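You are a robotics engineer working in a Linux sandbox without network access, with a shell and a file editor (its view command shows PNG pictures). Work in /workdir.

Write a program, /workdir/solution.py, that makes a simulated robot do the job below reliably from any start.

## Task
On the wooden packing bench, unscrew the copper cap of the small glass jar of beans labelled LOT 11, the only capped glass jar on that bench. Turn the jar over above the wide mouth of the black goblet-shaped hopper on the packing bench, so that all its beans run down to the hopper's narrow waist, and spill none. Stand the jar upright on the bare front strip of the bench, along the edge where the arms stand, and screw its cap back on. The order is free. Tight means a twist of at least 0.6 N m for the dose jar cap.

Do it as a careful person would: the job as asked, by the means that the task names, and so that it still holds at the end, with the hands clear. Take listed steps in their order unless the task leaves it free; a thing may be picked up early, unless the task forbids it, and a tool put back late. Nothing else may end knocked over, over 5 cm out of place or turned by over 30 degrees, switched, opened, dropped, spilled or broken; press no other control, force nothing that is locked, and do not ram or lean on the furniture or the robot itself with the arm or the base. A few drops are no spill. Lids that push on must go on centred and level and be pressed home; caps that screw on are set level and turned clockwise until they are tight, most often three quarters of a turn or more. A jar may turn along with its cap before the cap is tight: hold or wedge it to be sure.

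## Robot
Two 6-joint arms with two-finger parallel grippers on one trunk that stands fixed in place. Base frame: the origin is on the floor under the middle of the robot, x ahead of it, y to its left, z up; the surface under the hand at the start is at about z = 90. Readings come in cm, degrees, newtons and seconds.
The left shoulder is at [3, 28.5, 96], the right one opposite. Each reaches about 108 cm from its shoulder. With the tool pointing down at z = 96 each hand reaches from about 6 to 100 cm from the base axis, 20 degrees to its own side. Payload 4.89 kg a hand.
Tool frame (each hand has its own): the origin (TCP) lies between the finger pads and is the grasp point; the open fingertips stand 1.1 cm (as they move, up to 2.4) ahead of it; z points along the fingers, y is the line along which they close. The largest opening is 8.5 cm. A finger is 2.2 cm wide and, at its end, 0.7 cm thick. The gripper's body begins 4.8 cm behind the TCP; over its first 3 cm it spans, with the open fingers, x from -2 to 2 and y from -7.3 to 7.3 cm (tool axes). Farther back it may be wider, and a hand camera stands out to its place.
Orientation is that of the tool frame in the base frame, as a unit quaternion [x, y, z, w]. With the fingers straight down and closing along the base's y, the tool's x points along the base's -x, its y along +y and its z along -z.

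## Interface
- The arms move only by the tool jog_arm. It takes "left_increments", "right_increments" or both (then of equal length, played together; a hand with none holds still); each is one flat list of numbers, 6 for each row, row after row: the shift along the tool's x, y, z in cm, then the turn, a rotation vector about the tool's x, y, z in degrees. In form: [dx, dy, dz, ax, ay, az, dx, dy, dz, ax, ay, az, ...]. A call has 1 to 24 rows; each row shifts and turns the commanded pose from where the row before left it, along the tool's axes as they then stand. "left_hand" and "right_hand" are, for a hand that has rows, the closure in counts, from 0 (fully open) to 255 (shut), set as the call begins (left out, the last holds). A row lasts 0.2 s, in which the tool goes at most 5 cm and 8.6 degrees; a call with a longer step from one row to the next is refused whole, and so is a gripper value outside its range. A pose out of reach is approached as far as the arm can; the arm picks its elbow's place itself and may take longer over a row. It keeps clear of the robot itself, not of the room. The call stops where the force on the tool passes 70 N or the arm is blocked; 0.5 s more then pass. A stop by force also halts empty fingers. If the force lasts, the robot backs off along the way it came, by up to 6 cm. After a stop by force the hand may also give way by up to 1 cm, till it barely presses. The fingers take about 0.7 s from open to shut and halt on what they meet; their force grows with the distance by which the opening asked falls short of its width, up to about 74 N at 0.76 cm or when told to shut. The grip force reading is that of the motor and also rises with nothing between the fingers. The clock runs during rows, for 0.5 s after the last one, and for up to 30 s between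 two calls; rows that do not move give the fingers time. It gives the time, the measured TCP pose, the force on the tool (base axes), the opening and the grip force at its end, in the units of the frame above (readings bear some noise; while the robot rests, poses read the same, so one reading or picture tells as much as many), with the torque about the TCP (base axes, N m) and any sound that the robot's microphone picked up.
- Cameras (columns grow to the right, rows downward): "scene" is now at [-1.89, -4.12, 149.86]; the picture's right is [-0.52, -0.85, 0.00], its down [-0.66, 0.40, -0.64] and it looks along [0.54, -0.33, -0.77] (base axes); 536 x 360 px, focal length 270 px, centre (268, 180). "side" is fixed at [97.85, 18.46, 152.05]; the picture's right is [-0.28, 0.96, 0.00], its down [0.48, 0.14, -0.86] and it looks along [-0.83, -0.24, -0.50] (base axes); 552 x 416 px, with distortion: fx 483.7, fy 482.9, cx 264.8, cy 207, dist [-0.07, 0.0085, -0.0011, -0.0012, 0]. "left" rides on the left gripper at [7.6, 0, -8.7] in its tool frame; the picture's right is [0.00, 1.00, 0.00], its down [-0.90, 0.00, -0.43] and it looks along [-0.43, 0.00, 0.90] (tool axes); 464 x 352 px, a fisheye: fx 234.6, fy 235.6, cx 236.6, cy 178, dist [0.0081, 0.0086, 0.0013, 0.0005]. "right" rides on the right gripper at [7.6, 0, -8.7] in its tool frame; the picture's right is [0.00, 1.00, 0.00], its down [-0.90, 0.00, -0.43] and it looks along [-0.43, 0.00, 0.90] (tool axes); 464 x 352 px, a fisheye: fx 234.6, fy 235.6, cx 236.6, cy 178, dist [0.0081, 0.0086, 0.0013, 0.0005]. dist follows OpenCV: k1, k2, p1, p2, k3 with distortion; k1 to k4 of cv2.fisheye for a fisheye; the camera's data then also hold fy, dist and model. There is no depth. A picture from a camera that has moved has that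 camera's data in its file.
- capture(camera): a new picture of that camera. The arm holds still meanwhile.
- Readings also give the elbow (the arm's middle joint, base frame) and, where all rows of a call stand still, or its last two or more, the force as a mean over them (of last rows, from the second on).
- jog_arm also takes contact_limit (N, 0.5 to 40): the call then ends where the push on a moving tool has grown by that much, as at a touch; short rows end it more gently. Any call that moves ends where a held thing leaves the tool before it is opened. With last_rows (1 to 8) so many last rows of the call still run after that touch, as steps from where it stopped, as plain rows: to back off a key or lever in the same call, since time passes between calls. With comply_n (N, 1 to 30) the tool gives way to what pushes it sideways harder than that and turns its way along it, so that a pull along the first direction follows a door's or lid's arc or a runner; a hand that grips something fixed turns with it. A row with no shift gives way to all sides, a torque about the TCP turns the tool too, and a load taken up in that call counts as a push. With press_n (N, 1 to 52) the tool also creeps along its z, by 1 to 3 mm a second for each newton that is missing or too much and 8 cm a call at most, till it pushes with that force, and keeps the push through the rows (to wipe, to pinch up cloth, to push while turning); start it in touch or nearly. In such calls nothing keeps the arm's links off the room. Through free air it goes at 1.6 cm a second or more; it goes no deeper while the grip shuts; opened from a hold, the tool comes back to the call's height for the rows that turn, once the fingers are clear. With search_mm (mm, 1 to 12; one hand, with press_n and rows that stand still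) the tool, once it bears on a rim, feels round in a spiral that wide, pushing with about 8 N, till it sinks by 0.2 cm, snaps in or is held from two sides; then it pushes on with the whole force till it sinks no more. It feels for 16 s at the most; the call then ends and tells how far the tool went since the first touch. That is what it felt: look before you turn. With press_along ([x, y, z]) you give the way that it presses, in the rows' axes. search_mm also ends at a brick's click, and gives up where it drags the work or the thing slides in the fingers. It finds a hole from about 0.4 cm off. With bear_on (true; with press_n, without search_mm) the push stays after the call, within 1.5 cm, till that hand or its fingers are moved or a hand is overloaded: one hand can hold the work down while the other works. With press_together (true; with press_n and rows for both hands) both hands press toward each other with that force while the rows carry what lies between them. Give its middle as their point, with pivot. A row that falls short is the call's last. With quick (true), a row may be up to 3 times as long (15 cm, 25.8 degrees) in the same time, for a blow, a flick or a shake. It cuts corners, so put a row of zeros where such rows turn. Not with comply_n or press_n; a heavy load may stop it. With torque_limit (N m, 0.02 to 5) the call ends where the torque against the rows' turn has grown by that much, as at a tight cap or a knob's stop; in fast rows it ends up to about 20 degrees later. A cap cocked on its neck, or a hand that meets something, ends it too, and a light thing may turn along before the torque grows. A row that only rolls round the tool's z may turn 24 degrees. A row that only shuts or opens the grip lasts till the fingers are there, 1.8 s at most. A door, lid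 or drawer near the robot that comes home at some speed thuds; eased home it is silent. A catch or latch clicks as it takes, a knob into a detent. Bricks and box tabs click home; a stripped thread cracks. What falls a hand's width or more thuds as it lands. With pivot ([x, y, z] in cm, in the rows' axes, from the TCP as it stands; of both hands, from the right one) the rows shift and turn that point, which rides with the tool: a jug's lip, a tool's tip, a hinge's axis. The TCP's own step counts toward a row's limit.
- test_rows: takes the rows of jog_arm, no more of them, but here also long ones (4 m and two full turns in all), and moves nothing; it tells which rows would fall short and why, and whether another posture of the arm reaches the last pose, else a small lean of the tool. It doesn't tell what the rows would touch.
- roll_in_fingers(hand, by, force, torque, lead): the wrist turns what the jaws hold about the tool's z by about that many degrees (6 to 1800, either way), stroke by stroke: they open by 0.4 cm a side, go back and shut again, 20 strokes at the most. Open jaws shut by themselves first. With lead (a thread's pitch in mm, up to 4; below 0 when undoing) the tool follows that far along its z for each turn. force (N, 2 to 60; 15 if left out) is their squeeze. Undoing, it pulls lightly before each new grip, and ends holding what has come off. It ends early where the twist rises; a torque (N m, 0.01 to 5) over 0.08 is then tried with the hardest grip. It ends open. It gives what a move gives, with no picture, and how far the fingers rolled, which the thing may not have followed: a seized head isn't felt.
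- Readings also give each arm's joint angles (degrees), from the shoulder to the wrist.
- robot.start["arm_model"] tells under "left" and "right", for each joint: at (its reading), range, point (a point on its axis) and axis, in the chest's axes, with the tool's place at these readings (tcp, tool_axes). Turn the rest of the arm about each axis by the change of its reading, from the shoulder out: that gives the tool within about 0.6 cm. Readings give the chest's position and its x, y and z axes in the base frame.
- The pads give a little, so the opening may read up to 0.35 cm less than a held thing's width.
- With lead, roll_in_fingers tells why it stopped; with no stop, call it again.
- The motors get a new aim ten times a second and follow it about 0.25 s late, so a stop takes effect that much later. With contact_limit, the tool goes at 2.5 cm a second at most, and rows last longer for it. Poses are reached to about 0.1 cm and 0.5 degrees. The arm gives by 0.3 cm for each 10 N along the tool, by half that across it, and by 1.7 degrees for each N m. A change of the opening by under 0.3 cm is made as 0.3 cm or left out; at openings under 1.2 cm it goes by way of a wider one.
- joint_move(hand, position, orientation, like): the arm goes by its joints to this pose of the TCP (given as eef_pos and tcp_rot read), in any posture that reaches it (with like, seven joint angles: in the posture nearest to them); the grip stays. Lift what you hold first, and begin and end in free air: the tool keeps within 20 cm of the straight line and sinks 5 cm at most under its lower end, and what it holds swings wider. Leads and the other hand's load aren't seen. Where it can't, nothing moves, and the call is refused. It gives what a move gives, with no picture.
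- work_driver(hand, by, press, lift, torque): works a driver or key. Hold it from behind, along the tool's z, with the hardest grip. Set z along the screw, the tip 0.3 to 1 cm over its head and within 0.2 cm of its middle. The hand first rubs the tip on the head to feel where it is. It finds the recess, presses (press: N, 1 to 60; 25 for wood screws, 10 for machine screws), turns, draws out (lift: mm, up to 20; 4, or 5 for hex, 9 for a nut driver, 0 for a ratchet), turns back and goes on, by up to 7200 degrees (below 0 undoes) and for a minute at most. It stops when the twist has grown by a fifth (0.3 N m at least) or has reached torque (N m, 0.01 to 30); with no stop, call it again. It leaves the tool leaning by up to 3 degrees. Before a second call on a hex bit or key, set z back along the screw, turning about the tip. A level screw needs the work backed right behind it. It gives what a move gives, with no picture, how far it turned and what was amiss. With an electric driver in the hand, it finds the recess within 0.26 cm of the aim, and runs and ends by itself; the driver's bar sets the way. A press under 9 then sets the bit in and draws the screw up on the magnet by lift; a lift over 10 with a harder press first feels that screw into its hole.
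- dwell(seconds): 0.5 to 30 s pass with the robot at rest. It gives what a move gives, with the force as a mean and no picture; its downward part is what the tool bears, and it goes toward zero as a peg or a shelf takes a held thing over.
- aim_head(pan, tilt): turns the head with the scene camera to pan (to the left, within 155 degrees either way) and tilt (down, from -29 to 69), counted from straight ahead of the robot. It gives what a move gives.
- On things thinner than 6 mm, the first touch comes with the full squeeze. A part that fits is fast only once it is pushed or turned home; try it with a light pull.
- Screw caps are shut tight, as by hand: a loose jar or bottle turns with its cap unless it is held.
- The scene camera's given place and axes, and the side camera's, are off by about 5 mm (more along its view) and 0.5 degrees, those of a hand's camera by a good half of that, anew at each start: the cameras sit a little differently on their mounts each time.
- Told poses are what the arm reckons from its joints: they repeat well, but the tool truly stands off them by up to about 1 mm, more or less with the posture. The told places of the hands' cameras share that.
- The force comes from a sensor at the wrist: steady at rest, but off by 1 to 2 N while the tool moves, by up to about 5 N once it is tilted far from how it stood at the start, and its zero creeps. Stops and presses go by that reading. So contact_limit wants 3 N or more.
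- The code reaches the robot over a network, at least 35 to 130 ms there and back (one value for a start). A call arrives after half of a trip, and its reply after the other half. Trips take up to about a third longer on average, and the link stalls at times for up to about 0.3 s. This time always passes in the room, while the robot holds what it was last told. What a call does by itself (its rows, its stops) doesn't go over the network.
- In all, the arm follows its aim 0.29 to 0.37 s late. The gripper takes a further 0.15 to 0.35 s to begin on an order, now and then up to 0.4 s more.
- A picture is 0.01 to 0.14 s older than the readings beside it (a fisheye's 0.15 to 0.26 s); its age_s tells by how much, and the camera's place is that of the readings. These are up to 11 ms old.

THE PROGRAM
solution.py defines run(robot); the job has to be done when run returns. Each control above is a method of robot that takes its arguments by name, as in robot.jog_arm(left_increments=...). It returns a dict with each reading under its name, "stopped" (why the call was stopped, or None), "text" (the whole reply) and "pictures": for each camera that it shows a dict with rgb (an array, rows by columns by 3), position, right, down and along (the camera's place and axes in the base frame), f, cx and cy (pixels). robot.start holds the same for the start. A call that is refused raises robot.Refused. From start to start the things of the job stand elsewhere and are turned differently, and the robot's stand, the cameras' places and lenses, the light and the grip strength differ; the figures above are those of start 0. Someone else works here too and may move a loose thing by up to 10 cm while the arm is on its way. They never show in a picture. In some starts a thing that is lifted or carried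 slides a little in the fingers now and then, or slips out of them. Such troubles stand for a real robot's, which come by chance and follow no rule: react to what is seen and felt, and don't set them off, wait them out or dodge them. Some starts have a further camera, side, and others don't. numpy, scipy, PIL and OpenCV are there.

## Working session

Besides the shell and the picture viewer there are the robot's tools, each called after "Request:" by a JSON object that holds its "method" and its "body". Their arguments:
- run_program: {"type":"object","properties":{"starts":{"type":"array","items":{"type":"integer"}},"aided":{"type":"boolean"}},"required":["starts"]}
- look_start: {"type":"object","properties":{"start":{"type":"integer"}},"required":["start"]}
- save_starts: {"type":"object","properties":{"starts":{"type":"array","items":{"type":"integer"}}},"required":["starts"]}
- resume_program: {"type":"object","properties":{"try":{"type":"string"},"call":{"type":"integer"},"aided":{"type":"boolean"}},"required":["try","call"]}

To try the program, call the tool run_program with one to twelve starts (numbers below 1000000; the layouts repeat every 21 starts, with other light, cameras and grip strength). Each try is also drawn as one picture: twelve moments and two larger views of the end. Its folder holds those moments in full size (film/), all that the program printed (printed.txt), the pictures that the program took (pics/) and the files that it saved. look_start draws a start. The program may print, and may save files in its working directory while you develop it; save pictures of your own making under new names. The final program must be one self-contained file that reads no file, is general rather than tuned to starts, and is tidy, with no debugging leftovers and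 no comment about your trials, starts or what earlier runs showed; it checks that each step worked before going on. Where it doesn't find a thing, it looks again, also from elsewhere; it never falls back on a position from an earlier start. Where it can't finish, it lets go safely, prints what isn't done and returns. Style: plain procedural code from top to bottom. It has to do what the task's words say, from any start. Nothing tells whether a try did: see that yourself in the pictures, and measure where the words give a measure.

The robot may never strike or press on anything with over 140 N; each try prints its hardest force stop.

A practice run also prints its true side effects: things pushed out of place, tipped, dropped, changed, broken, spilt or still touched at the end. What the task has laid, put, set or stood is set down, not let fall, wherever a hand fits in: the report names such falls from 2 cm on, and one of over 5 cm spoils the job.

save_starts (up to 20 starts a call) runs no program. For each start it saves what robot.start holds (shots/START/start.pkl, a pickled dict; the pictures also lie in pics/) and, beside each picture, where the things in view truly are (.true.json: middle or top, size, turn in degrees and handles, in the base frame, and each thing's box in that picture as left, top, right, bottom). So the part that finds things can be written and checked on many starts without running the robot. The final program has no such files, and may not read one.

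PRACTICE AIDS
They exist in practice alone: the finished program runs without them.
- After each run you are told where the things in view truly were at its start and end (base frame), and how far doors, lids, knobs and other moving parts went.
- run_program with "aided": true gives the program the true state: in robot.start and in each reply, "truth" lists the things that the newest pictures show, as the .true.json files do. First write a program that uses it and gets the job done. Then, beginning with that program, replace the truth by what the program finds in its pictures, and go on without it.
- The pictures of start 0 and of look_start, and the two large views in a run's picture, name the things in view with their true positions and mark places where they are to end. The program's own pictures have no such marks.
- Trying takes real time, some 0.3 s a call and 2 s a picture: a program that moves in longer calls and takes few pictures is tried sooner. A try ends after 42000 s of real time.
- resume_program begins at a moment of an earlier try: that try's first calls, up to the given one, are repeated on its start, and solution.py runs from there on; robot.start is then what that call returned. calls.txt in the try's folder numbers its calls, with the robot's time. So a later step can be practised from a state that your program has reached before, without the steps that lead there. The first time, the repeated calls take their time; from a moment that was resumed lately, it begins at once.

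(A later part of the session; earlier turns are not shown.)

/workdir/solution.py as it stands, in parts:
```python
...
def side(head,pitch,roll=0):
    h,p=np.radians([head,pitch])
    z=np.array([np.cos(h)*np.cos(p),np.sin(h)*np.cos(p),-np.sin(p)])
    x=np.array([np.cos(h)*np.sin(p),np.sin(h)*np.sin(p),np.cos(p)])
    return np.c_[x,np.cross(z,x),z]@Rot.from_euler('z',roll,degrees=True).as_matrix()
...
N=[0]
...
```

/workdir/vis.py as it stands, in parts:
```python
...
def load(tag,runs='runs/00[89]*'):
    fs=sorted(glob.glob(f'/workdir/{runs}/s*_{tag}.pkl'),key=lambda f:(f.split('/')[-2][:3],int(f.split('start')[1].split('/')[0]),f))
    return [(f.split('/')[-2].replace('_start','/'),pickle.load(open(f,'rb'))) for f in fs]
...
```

View /workdir/v/a.png

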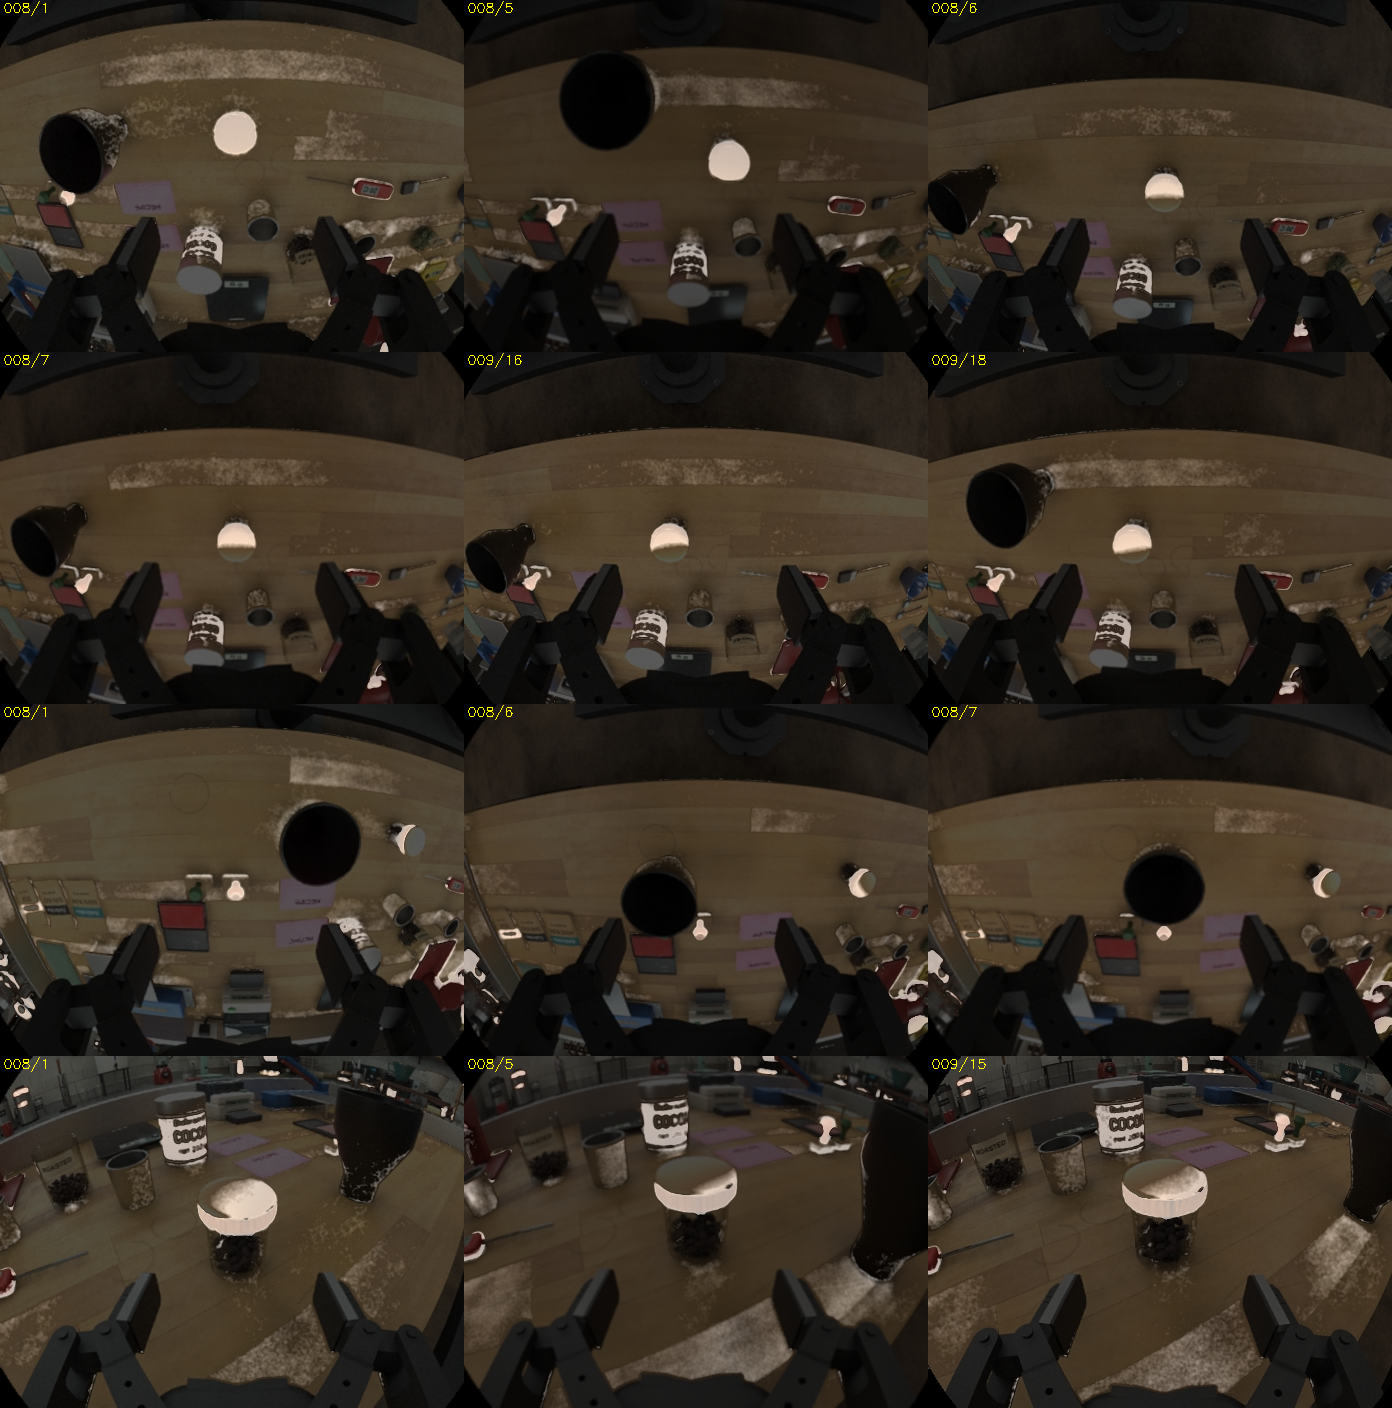

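```bash
cd /workdir; mkdir -p src; cat > src/a_head.py <<'E'
"""Empty the dose jar into the hopper, stand it on the bench's front strip and cap it again.

The left hand holds the jar from the side. The right hand works the cap from above and lays it
on the bench during the pour. Lengths are in cm, angles in degrees, places in the base frame.
"""
import cv2
import numpy as np
from scipy.spatial.transform import Rotation

UP = np.array([0.0, 0.0, 1.0])
BENCH = 90.0
LEFT_BASE = np.array([6.0, 42.0])
RIGHT_PARK = np.array([36.0, -52.0, 122.0])

JAR_RADIUS, JAR_HEIGHT = 2.7, 7.5
CAP_RADIUS, CAP_HEIGHT = 3.1, 1.4
HOPPER_RADIUS, HOPPER_RIM = 6.0, BENCH + 15.0
CAP_ON_JAR = BENCH + 7.1            # height of the cap's middle when it is tight
CAP_ON_BENCH = BENCH + CAP_HEIGHT / 2
THREAD_PITCH = 0.4
TIGHT = 1.0                         # N m, with a margin over the 0.6 that is asked for

JAR_GRIP = BENCH + 3.4              # height of the left TCP on the standing jar
JAR_PITCH = 17.0                    # the left hand slopes down so that its body clears the bench
RIM_GRIP = BENCH + 7.8              # height of the right TCP on the open jar's rim
OVER_CAP = 1.35                     # the right TCP holds the cap so far above its middle
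CLEAR = HOPPER_RIM + 9.0            # a hand at this height passes over everything
OPEN, AJAR, SHUT = 0, 30, 255
STROKE = 90.0

# The pour: roll and pitch of the hand, its height over the hopper's rim, how far the jar's mouth
# stays short of the hopper's axis, and the turn per row.
POUR_START = (45, 25, 6.3, 2.5, 6)
POUR = [(80, 25, 5.8, 2.0, 2.5), (100, 25, 5.8, 1.5, 2.5), (120, 25, 6.0, 1.0, 2.5),
        (140, 22, 6.5, 0.5, 2.5), (162, 15, 8.5, 0.0, 5), (162, 0, 10.5, 0.0, 5)]
POUR_BACK = [(140, 20, 9.0, 0.0, 8), (70, 20, 9.0, 1.0, 8), (0, JAR_PITCH, 9.0, 2.0, 8)]

readings = {}


class Unfinished(Exception):
    """The job cannot go on."""


class Slipped(Exception):
    """What a hand held has left its fingers."""


E
cat > src/b_move.py <<'E'
# ---------------------------------------------------------------- moving

def at(place, height):
    return np.array([place[0], place[1], height], float)


def apart(a, b):
    return np.hypot(a[0] - b[0], a[1] - b[1])


def toward(heading):
    return np.array([np.cos(np.radians(heading)), np.sin(np.radians(heading)), 0.0])


def from_above(heading):
    """Tool axes with the fingers down and the camera standing out along the heading."""
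    x = toward(heading)
    return np.column_stack([x, np.cross(-UP, x), -UP])


def from_side(heading, pitch=JAR_PITCH, roll=0.0):
    """Tool axes with the fingers along the heading, sloping down by pitch, the camera on top."""
    return from_above(heading) @ Rotation.from_euler("YZ", [90 - pitch, -roll], degrees=True).as_matrix()


def pose(hand):
    return np.array(readings[hand + "_eef_pos"]), Rotation.from_quat(readings[hand + "_tcp_rot"]).as_matrix()


def holds(hand, radius):
    return abs(readings[hand + "_gripper_width"] - 2 * radius + 0.1) < 0.4


def play(robot, hand, rows, closure=None, **limits):
    """Run the rows; tell whether one of the limits ended them early."""
    grip = {} if closure is None else {hand + "_hand": closure}
    for first in range(0, len(rows), 24):
        increments = {hand + "_increments": np.ravel(rows[first:first + 24]).tolist()}
        readings.update(robot.jog_arm(**increments, **grip, **limits))
        stop = readings["stopped"]
        if stop and "left the tool" in stop:
            raise Slipped
        if stop and not limits:
            raise Unfinished(f"the {hand} arm was stopped: {stop}")
        if stop:
            return True
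    return False


def rows_through(hand, way):
    """Rows along straight lines through the way's (place, axes, cm per row, degrees per row)."""
    rows = []
    place, axes = pose(hand)
    for next_place, next_axes, step, turn in way:
        shift = next_place - place
        twist = Rotation.from_matrix(axes.T @ next_axes).as_rotvec(degrees=True)
        count = int(max(np.linalg.norm(shift) / step, np.linalg.norm(twist) / turn)) + 1
        for _ in range(count):
            rows.append(np.r_[axes.T @ shift, twist] / count)
            axes = axes @ Rotation.from_rotvec(twist / count, degrees=True).as_matrix()
        place = next_place
    return rows


def move(robot, hand, place, axes=None, step=3.0, closure=None):
    axes = pose(hand)[1] if axes is None else axes
    play(robot, hand, rows_through(hand, [(place, axes, step, 8.0)]), closure)
    if np.linalg.norm(pose(hand)[0] - place) > 1.0:
        raise Unfinished(f"the {hand} hand cannot reach {np.round(place)}")


def rise(robot, hand, height, step=3.0):
    move(robot, hand, at(pose(hand)[0], height), step=step)


def feel(robot, hand, place, step=0.25):
    """Go slowly toward the place; tell whether the hand met something on the way."""
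    return play(robot, hand, rows_through(hand, [(place, pose(hand)[1], step, 8.0)]), contact_limit=4.0)


def grip(robot, hand, closure):
    play(robot, hand, [np.zeros(6)], closure)


def twist(robot, degrees, per_row, threaded=True, **limits):
    """Roll the right hand, clockwise from above if positive, following the thread if it holds the cap."""
    count = int(np.ceil(abs(degrees) / per_row))
    row = np.array([0, 0, threaded * THREAD_PITCH / 360, 0, 0, 1]) * degrees / count
    return play(robot, "right", [row] * count, **limits)


def park_right(robot):
    rise(robot, "right", RIGHT_PARK[2], step=4.5)
    move(robot, "right", RIGHT_PARK, from_above(-90), step=4.5, closure=OPEN)


E
cat > src/c_see.py <<'E'
# ---------------------------------------------------------------- seeing

def look(robot, hand):
    return robot.capture(camera=hand)["pictures"][hand]
def find_edge(picture): return None
def find_hopper(picture, guess, reach): return None
def find_cap(picture, guess, reach): return None
def find_capped_jar(picture, guess, reach): return None
def find_open_jar(picture, guess, reach): return None
def beans_left(picture, place): return False
def cap_sits_right(picture, place): return True


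E
cat > src/d_job.py <<'E'
# ---------------------------------------------------------------- the steps of the job

def survey(robot):
    """Find the bench's front edge, the hopper and the capped jar from above."""
    edge = hopper = jar = None
    for place in ([46, -20, 128], [54, -30, 132], [38, -34, 132], [54, -12, 132]):
        move(robot, "right", np.array(place, float), from_above(180), step=4.5, closure=OPEN)
        picture = look(robot, "right")
        edge = find_edge(picture)
        hopper = None if edge is None else find_hopper(picture, [edge + 18, -10], [16, 45])
        if hopper is not None:
            break
    move(robot, "right", RIGHT_PARK, from_above(-90), step=4.5)
    if hopper is None:
        raise Unfinished("the bench's edge and the hopper were not found")
    for ahead, y, height in ((17, 10, 126), (25, 0, 122), (22, 24, 126), (12, -15, 130)):
        move(robot, "left", np.array([edge + ahead, y, height]), from_above(180), step=4.5, closure=OPEN)
        jar = find_capped_jar(look(robot, "left"), [edge + 16, y], [13, 25])
        if jar is not None:
            return edge, hopper, jar
    raise Unfinished("the jar was not found")


def choose_places(edge, hopper):
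    """A spot for the jar and a rest for the cap, both on the front strip, with room to turn a hand."""
    y = max(8.0, hopper[1] + 18.0)
    return np.array([edge + 9.0, y]), np.array([edge + 20.5, y])


def side_heading(place):
    """The heading from which the left arm reaches a place with its wrist far from any limit."""
    dx, dy = place[:2] - LEFT_BASE
    return np.degrees(np.arctan2(dy, dx)) + 20.0


def turn_left_wrist_over(robot, jar):
    """Change to the posture in which the left hand can lie low over the bench and roll far."""
    heading = side_heading(jar)
    readings.update(robot.joint_move(
        hand="left", position=(at(jar, CLEAR + 6) - 10 * toward(heading)).tolist(),
        orientation=Rotation.from_matrix(from_side(heading, 35)).as_quat().tolist(),
        like=[20, 0, 0, 130, 20, -90, 0]))
    if readings["stopped"]:
        raise Unfinished(f"the left arm was stopped: {readings['stopped']}")


def take_jar(robot, jar, find):
    """Grip the standing jar from the side, looking for it on the way in."""
    for back, aside, height in ((10, 0, 0), (10, 0, 0), (6, 6, 8), (4, -6, 8), (10, 0, 4)):
        heading = side_heading(jar)
        lookout = at(jar, CLEAR - 4 + height) - back * toward(heading) + aside * toward(heading + 90)
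        rise(robot, "left", max(pose("left")[0][2], lookout[2]))
        move(robot, "left", lookout, from_side(heading, 35), closure=OPEN)
        seen = find(look(robot, "left"), jar, [13, 13])
        if seen is None:
            continue
        jar = seen
        axes = from_side(side_heading(jar))
        move(robot, "left", at(jar, JAR_GRIP + 10) - 8 * axes[:, 2], axes)
        move(robot, "left", at(jar, JAR_GRIP) - 8 * axes[:, 2], axes)
        seen = find(look(robot, "left"), jar, [3, 3])
        if seen is None or apart(seen, jar) > 2:
            continue
        jar = seen
        move(robot, "left", at(jar, JAR_GRIP) - 7 * axes[:, 2], axes)
        move(robot, "left", at(jar, JAR_GRIP), axes, step=1.5)
        grip(robot, "left", SHUT)
        if holds("left", JAR_RADIUS):
            return
        grip(robot, "left", OPEN)
    raise Unfinished("the jar could not be found and gripped")


def stand_jar(robot, spot):
    """Carry the jar to the spot at the height it has and lower it till it stands."""
    move(robot, "left", at(spot, pose("left")[0][2]), from_side(side_heading(spot)), step=2.5)
    if pose("left")[0][2] > JAR_GRIP + 2:
        move(robot, "left", at(spot, JAR_GRIP + 2))
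    if not feel(robot, "left", at(spot, JAR_GRIP - 1)):
        raise Unfinished("the jar did not meet the bench")
    if not holds("left", JAR_RADIUS):
        raise Slipped


def bring_jar(robot, jar, spot, find):
    """Take the jar and stand it on the spot; if it slips from the fingers, take it again."""
    for _ in range(3):
        take_jar(robot, jar, find)
        try:
            rise(robot, "left", JAR_GRIP + 1.2, step=1.0)
            stand_jar(robot, spot)
            return
        except Slipped:
            jar = pose("left")[0][:2]
            grip(robot, "left", OPEN)
    raise Unfinished("the jar keeps slipping from the fingers")


def centre(robot, place, height, heading, radius):
    """Shut the right hand twice, crosswise, on a round thing, which slides it under the hand's axis.

    Tell whether it was there. The hand stays shut, its camera half a stroke right of the heading.
    """
    move(robot, "right", at(place, height + 3), from_above(heading + STROKE / 2), closure=OPEN)
    if feel(robot, "right", at(place, height), step=0.5):
        return False
    grip(robot, "right", SHUT)
    if not holds("right", radius):
        return False
    grip(robot, "right", AJAR - 15)
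    twist(robot, STROKE, 23, threaded=False)
    grip(robot, "right", SHUT)
    return holds("right", radius)


def clamp_jar(robot, spot, height, radius):
    """Centre the standing jar under the right hand, then clamp it there with the left."""
    heading = side_heading(spot)
    move(robot, "right", at(spot, CLEAR), from_above(heading), step=4.5, closure=OPEN)
    grip(robot, "left", AJAR)
    move(robot, "left", at(spot, JAR_GRIP))
    centred = centre(robot, spot, height, heading, radius)
    grip(robot, "right", AJAR)
    grip(robot, "left", SHUT)
    if not (centred and holds("left", JAR_RADIUS)):
        raise Unfinished("the jar could not be clamped on the bench")


def unscrew(robot):
    """Turn the cap back stroke by stroke till it lifts off freely."""
    for stroke in range(8):
        grip(robot, "right", SHUT)
        twist(robot, -STROKE, 11 if stroke else 7)
        if not holds("right", CAP_RADIUS):
            raise Unfinished("the cap is not in the fingers")
        place = pose("right")[0]
        if stroke >= 3:
            if not feel(robot, "right", place + 1.8 * UP, step=0.3):
                return
            move(robot, "right", place)
        grip(robot, "right", AJAR)
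        twist(robot, STROKE, 23, threaded=False)
    raise Unfinished("the cap does not come off")


def lay_cap(robot, rest):
    move(robot, "right", at(rest, pose("right")[0][2]), from_above(0), step=2.5)
    move(robot, "right", at(rest, CAP_ON_BENCH + OVER_CAP + 1))
    if not feel(robot, "right", at(rest, CAP_ON_BENCH + OVER_CAP - 1)):
        raise Unfinished("the cap did not meet the bench")
    grip(robot, "right", AJAR)


def pour_way(hopper, stages):
    """Poses of the left hand that keep the jar's mouth over the hopper while it rolls to the left."""
    heading = side_heading(hopper)
    jar_axis = from_side(heading).T @ UP
    way = []
    for roll, pitch, height, short, turn in stages:
        axes = from_side(heading, pitch, roll)
        mouth = at(hopper, 0) - short * toward(heading + 90)
        place = mouth - (BENCH + JAR_HEIGHT - JAR_GRIP) * axes @ jar_axis
        way.append((at(place, HOPPER_RIM + height), axes, 2.5, turn))
    return way


def pour(robot, hopper):
    """Turn the jar over above the hopper and back; return where the hopper stands."""
    upright = (0, JAR_PITCH, 7.0, 2.5, 6)
    rise(robot, "left", HOPPER_RIM + 7, step=2.0)
    for _ in range(4):
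        play(robot, "left", rows_through("left", pour_way(hopper, [upright, (30, 22, 6.5, 2.5, 6), POUR_START])))
        seen = find_hopper(look(robot, "left"), hopper, [3, 3])
        if seen is not None and apart(seen, hopper) < 2:
            hopper = seen
            play(robot, "left", rows_through("left", pour_way(hopper, [POUR_START] + POUR)))
            readings.update(robot.dwell(seconds=1.0))
            play(robot, "left", rows_through("left", pour_way(hopper, POUR_BACK)))
            return hopper
    raise Unfinished("the hopper was not found again")


def pick_cap(robot, rest):
    move(robot, "right", at(rest, CLEAR - 8), from_above(0), closure=OPEN)
    cap = find_cap(look(robot, "right"), at(rest, CAP_ON_BENCH), [13, 13])
    if not centre(robot, cap, CAP_ON_BENCH + OVER_CAP, 0, CAP_RADIUS):
        raise Unfinished("the cap could not be gripped")


def seat_cap(robot, spot):
    loose = CAP_ON_JAR + THREAD_PITCH + OVER_CAP
    rise(robot, "right", loose + 1.8, step=2.0)
    move(robot, "right", at(spot, loose + 1.8), from_above(side_heading(spot) + STROKE / 2), step=2.5)
    if not feel(robot, "right", at(spot, loose - 2), step=0.2):
        raise Unfinished("the cap did not meet the jar")
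    grip(robot, "right", AJAR)
    move(robot, "right", at(spot, loose))
    grip(robot, "right", SHUT)
    feel(robot, "right", at(spot, loose - 0.5), step=0.2)


def screw_tight(robot):
    """Turn the cap till the twist holds at TIGHT; return how far it went, or None if it never does."""
    turned = 0.0
    for _ in range(7):
        start = pose("right")[1]
        stroke = 0.0
        if twist(robot, STROKE, 6, torque_limit=0.3):
            while True:
                stroke = Rotation.from_matrix(start.T @ pose("right")[1]).as_rotvec(degrees=True)[2]
                if readings["right_torque"][2] >= TIGHT:
                    return turned + stroke
                if stroke > STROKE:
                    break
                twist(robot, 4, 2)
        turned += STROKE
        grip(robot, "right", AJAR)
        move(robot, "right", pose("right")[0], start)
        grip(robot, "right", SHUT)
    return None


def run(robot):
    readings.update(robot.start)
    edge, hopper, jar = survey(robot)
    spot, rest = choose_places(edge, hopper)
    turn_left_wrist_over(robot, jar)
    bring_jar(robot, jar, spot, find_capped_jar)
    clamp_jar(robot, spot, CAP_ON_JAR + OVER_CAP, CAP_RADIUS)
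    unscrew(robot)
    lay_cap(robot, rest)
    move(robot, "right", at(rest, CLEAR - 8))
    find_cap(look(robot, "right"), at(rest, CAP_ON_BENCH), [13, 13])
    park_right(robot)
    beans_left(look(robot, "left"), spot)
    pour(robot, hopper)
    stand_jar(robot, spot)
    beans_left(look(robot, "left"), spot)
    clamp_jar(robot, spot, RIM_GRIP, JAR_RADIUS)
    rise(robot, "right", CLEAR - 8)
    pick_cap(robot, rest)
    seat_cap(robot, spot)
    print("turned", screw_tight(robot))
    grip(robot, "right", AJAR)
    park_right(robot)
    grip(robot, "left", OPEN)
    move(robot, "left", pose("left")[0] - 6 * pose("left")[1][:, 2])
    cap_sits_right(look(robot, "left"), spot)
    rise(robot, "left", CLEAR)
E
cat > src/z_dev.py <<'E'


# ======== practice-only wrapper
import pickle, sys, traceback
np.set_printoptions(precision=2, suppress=True, linewidth=200)
USE_TRUTH = @TRUTH@
K = {}; N = [0]; LAST = {}
_print = print
def log(*a):
    with open('log.txt', 'a') as f: f.write(' '.join(str(x) for x in a) + '\n')
def print(*a): log('PRINT', *a); _print(*a)
def learn(r):
    for t in r.get('truth', []) or []:
        if t['name'] in ('single dose jar', 'dose jar cap', 'spare hopper', 'bench edge'): K[t['name']] = t
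def state():
    out = ''
    for n, h in (('single dose jar', 'left'), ('dose jar cap', 'right')):
        p, R = pose(h)
        if n in K:
            t = K[n]; d = R.T @ (np.array(t['centre']) - p)
            out += ' | %s %s y%s t%s' % (n[-3:], t['centre'], t['yaw'], t['tilt']) + (' rel %s' % d if np.linalg.norm(d) < 8 else '')
        out += ' w%.2f' % readings[h + '_gripper_width']
    return out + (' | hop %s' % K['spare hopper']['centre'][:2] if 'spare hopper' in K else '')
def caller():
    f = sys._getframe(2); names = []
    while f and f.f_code.co_name != 'run':
        if f.f_code.co_name not in ('play', 'w'): names.append(f.f_code.co_name)
        f = f.f_back
    return '<'.join(names)
class Spy:
    def __init__(s, r): s.r = r; s.n = 0
    def __getattr__(s, name):
        a = getattr(s.r, name)
        if name in ('start', 'Refused'): return a
        def w(**kw):
            r = a(**kw); learn(r); s.n += 1
            if name != 'capture':
                readings.update(r)
                h = 'left' if 'left_increments' in kw or kw.get('hand') == 'left' else 'right'
                log(s.n, 't%.1f' % r['t'], caller(), h[0], pose(h)[0], 'F', r[h + '_force'], 'Tz', r[h + '_torque'][2], state(), 'STOP ' + r['stopped'][:110] if r['stopped'] else '')
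            return r
        return w
def truth_of(name, a):
    C = lambda n: np.array(K[n]['centre']) if n in K else None
    if name == 'find_edge': return K['bench edge']['top'][0] - 11.5 if 'bench edge' in K else None
    if name == 'find_hopper': return C('spare hopper')
    if name == 'find_cap': return C('dose jar cap')
    if name in ('find_capped_jar', 'find_open_jar'): return C('single dose jar')
def watch(name):
    f = globals()[name]
    def w(picture, *a):
        if LAST.get('in'): return f(picture, *a)
        LAST['in'] = True
        try: got = f(picture, *a)
        finally: LAST['in'] = False
        true = truth_of(name, a) if K else None
        N[0] += 1; who = sys._getframe(1).f_code.co_name
        pickle.dump(dict(pic=picture, K=dict(K), args=a, left=pose('left'), right=pose('right')), open('s%02d_%s_%s.pkl' % (N[0], who, name), 'wb'))
        err = None if got is None or true is None else (np.atleast_1d(got)[:2] - np.atleast_1d(true)[:2])
        log('  SEE', N[0], who, name, got, 'err', err)
        if USE_TRUTH and true is not None: return true if name == 'find_edge' else (true if name == 'find_cap' else true[:2]) + np.r_[RNG.uniform(-.5, .5, 2), 0][:3 if name == 'find_cap' else 2]
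        return got
    globals()[name] = w
RNG = np.random.default_rng()
for _n in ('find_edge', 'find_hopper', 'find_cap', 'find_capped_jar', 'find_open_jar', 'beans_left', 'cap_sits_right'):
    if _n in globals(): watch(_n)
_run = run
def run(robot):
    learn(robot.start)
    try: _run(Spy(robot))
    except Exception as e: log(traceback.format_exc()); _print('EXC', repr(e))
E
cat > mk.sh <<'E'
#!/bin/bash
# mk.sh final | truth | watch
cd /workdir; cat src/a_head.py src/b_move.py src/c_see.py src/d_job.py > solution.py
case $1 in truth) sed 's/@TRUTH@/True/' src/z_dev.py >> solution.py;; watch) sed 's/@TRUTH@/False/' src/z_dev.py >> solution.py;; esac
python3 -m pyflakes solution.py 2>/dev/null; python3 -c "import solution"
E
chmod +x mk.sh; ./mk.sh truth; python3 - <<'E'
import sys; sys.path.insert(0,'/workdir')
import solution as s, kin, numpy as np
print(np.abs(s.from_side(-30,17,40)-kin.side(-30,17,-40)).max())
import pickle
for i in range(0,40,3):
    d=pickle.load(open(f'/workdir/shots/{i}/start.pkl','rb')); print(i,d['left_eef_pos'],d['right_eef_pos'],d['left_tcp_rot'],d['right_tcp_rot'])
E
```

```text
1.1102230246251565e-16
0 [43.02, 19.94, 126.06] [36.42, -13.41, 126.15] [0.0, 1.0, 0.0, 0.0] [0.002, 1.0, 0.002, -0.001]
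3 [34.9, 17.0, 128.83] [43.46, -18.92, 126.1] [0.001, 1.0, 0.0, -0.001] [0.0, 1.0, 0.0, 0.0]
6 [43.24, 19.56, 126.05] [44.14, -17.31, 126.06] [0.0, 1.0, 0.001, 0.0] [-0.001, 1.0, 0.0, 0.0]
9 [48.23, 28.6, 126.09] [37.42, -10.31, 132.63] [0.0, 1.0, 0.0, 0.0] [0.0, 1.0, 0.0, 0.0]
12 [36.64, 12.79, 126.09] [35.34, -16.0, 132.95] [0.0, 1.0, 0.0, 0.0] [-0.001, 1.0, 0.001, 0.0]
15 [33.67, 19.3, 132.2] [36.85, -12.14, 126.09] [0.0, 1.0, 0.0, 0.0] [0.0, 1.0, 0.0, 0.0]
18 [36.29, 13.72, 126.12] [37.09, -11.42, 132.04] [0.0, 1.0, 0.0, 0.0] [-0.001, 1.0, -0.001, 0.0]
21 [41.34, 23.23, 126.05] [38.01, -7.73, 126.11] [0.002, 1.0, 0.0, 0.0] [0.0, 1.0, 0.0, 0.0]
24 [42.88, 20.17, 126.15] [36.57, -12.93, 133.39] [0.0, 1.0, 0.0, 0.001] [-0.001, 1.0, -0.001, 0.0]
27 [35.72, 15.16, 133.11] [36.11, -14.23, 130.33] [0.0, 1.0, 0.0, -0.001] [0.0, 1.0, 0.002, 0.0]
30 [34.92, 16.95, 128.46] [36.38, -13.51, 133.1] [-0.001, 1.0, 0.0, 0.0] [0.0, 1.0, 0.0, 0.0]
33 [43.25, 19.5, 126.11] [41.87, -22.25, 126.06] [0.0, 1.0, 0.0, 0.0] [0.0, 1.0, 0.0, 0.0]
36 [36.01, 14.23, 130.77] [36.87, -12.08, 128.54] [0.002, 1.0, 0.0, 0.0] [-0.002, 1.0, 0.002, 0.0]
39 [34.17, 18.45, 131.14] [36.8, -12.28, 132.98] [0.0, 1.0, 0.001, 0.0] [0.0, 1.0, 0.002, 0.0]
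```

Request:
{"method": "run_program", "body": {"starts": [4,5,13], "aided": true}}

```text
start 4: the program ran to its end; ended at 147 s after 80 calls; force stops 0; side effects: dose jar is still touched; picture: runs/013_start4/film.png
truly, at the start (base frame, cm): single dose jar middle [43.0, 10.0, 93.7], turned 90.0 degrees; spare hopper middle [43.8, -3.5, 97.5], turned 163.0 degrees; bench edge top [37.5, 5.0, 90.0], turned -90.0 degrees; dose jar cap middle [43.0, 10.0, 97.1], turned 90.0 degrees; dosing cup middle [61.0, 15.0, 93.3], turned -90.0 degrees; probe thermometer middle [54.9, 34.3, 90.9], turned -100.0 degrees; roasted bean jar middle [71.0, 25.0, 95.0], turned -90.0 degrees; cup of grounds middle [67.0, 38.0, 93.3], turned -90.0 degrees; caddy tin middle [69.0, 3.0, 96.0], turned -90.0 degrees
truly, at the end (base frame, cm): single dose jar middle [35.0, 14.1, 93.8], turned 86.0 degrees; spare hopper middle [43.8, -3.5, 97.5], turned 163.0 degrees; bench edge top [37.5, 5.0, 90.0], turned -90.0 degrees; dose jar cap middle [46.5, 14.1, 90.7], turned 66.0 degrees; dosing cup middle [61.0, 15.0, 93.3], turned -90.0 degrees; caddy tin middle [69.0, 3.0, 96.0], turned -90.0 degrees; roasted bean jar middle [71.0, 25.0, 95.0], turned -90.0 degrees; index card middle [58.0, -9.0, 90.1], turned -87.0 degrees; probe thermometer middle [54.9, 34.3, 90.9], turned -100.0 degrees; cup of grounds middle [67.0, 38.0, 93.3], turned -90.0 degrees; index card middle [69.0, -9.0, 90.1], turned -84.0 degrees; decaf stamp middle [55.0, -25.0, 93.5], turned -90.0 degrees; coffee pillow bag middle [45.3, 18.4, 51.1]; kitchen scale middle [91.0, 10.0, 90.9], turned -90.0 degrees
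EXC Unfinished('the right hand cannot reach [47. 14. 95.]')

start 5: the program ran to its end; ended at 156 s after 80 calls; force stops 0; side effects: dose jar is still touched; picture: runs/013_start5/film.png
truly, at the start (base frame, cm): single dose jar middle [48.0, 15.0, 93.7], turned 90.0 degrees; spare hopper middle [37.0, -0.7, 97.5], turned -116.0 degrees; bench edge top [42.5, 10.0, 90.0], turned -90.0 degrees; dose jar cap middle [48.0, 15.0, 97.1], turned 90.0 degrees; decaf stamp middle [60.0, -20.0, 93.5], turned -90.0 degrees; index card middle [63.0, -4.0, 90.1], turned -87.0 degrees
truly, at the end (base frame, cm): single dose jar middle [40.0, 17.1, 93.8], turned 91.0 degrees; spare hopper middle [37.0, -0.7, 97.5], turned -116.0 degrees; bench edge top [42.5, 10.0, 90.0], turned -90.0 degrees; dose jar cap middle [51.6, 17.1, 90.7], turned 60.0 degrees; dosing cup middle [66.0, 20.0, 93.3], turned -90.0 degrees; caddy tin middle [74.0, 8.0, 96.0], turned -90.0 degrees; index card middle [63.0, -4.0, 90.1], turned -87.0 degrees; roasted bean jar middle [76.0, 30.0, 95.0], turned -90.0 degrees; probe thermometer middle [59.9, 39.3, 90.9], turned -100.0 degrees; index card middle [74.0, -4.0, 90.1], turned -84.0 degrees; cup of grounds middle [72.0, 43.0, 93.3], turned -90.0 degrees; decaf stamp middle [60.0, -20.0, 93.5], turned -90.0 degrees; coffee pillow bag middle [50.3, 23.4, 51.1]; kitchen scale middle [96.0, 15.0, 90.9], turned -90.0 degrees
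EXC Unfinished('the right hand cannot reach [52. 17. 95.]')

start 13: the program ran to its end; ended at 155 s after 80 calls; force stops 0; side effects: dose jar is still touched; picture: runs/013_start13/film.png
truly, at the start (base frame, cm): single dose jar middle [53.0, 10.0, 93.7], turned 90.0 degrees; spare hopper middle [41.2, -22.1, 97.5], turned -56.0 degrees; bench edge top [47.5, 5.0, 90.0], turned -90.0 degrees; dose jar cap middle [53.0, 10.0, 97.1], turned 90.0 degrees; decaf stamp middle [65.0, -25.0, 93.5], turned -90.0 degrees; passed stamp middle [65.0, -32.5, 93.5], turned -90.0 degrees
truly, at the end (base frame, cm): single dose jar middle [44.9, 8.0, 93.8], turned 88.0 degrees; spare hopper middle [41.2, -22.1, 97.5], turned -56.0 degrees; bench edge top [47.5, 5.0, 90.0], turned -90.0 degrees; dose jar cap middle [56.6, 8.0, 90.7], turned 60.0 degrees; dosing cup middle [71.0, 15.0, 93.3], turned -90.0 degrees; index card middle [68.0, -9.0, 90.1], turned -87.0 degrees; caddy tin middle [79.0, 3.0, 96.0], turned -90.0 degrees; index card middle [79.0, -9.0, 90.1], turned -84.0 degrees; roasted bean jar middle [81.0, 25.0, 95.0], turned -90.0 degrees; probe thermometer middle [64.9, 34.3, 90.9], turned -100.0 degrees; decaf stamp middle [65.0, -25.0, 93.5], turned -90.0 degrees; cup of grounds middle [77.0, 38.0, 93.3], turned -90.0 degrees; passed stamp middle [65.0, -32.5, 93.5], turned -90.0 degrees; wood stirrer box middle [50.1, -10.2, 53.0], turned -85.0 degrees; coffee pillow bag middle [55.3, 18.4, 51.1]
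EXC Unfinished('the right hand cannot reach [56.  8. 95.]')
```

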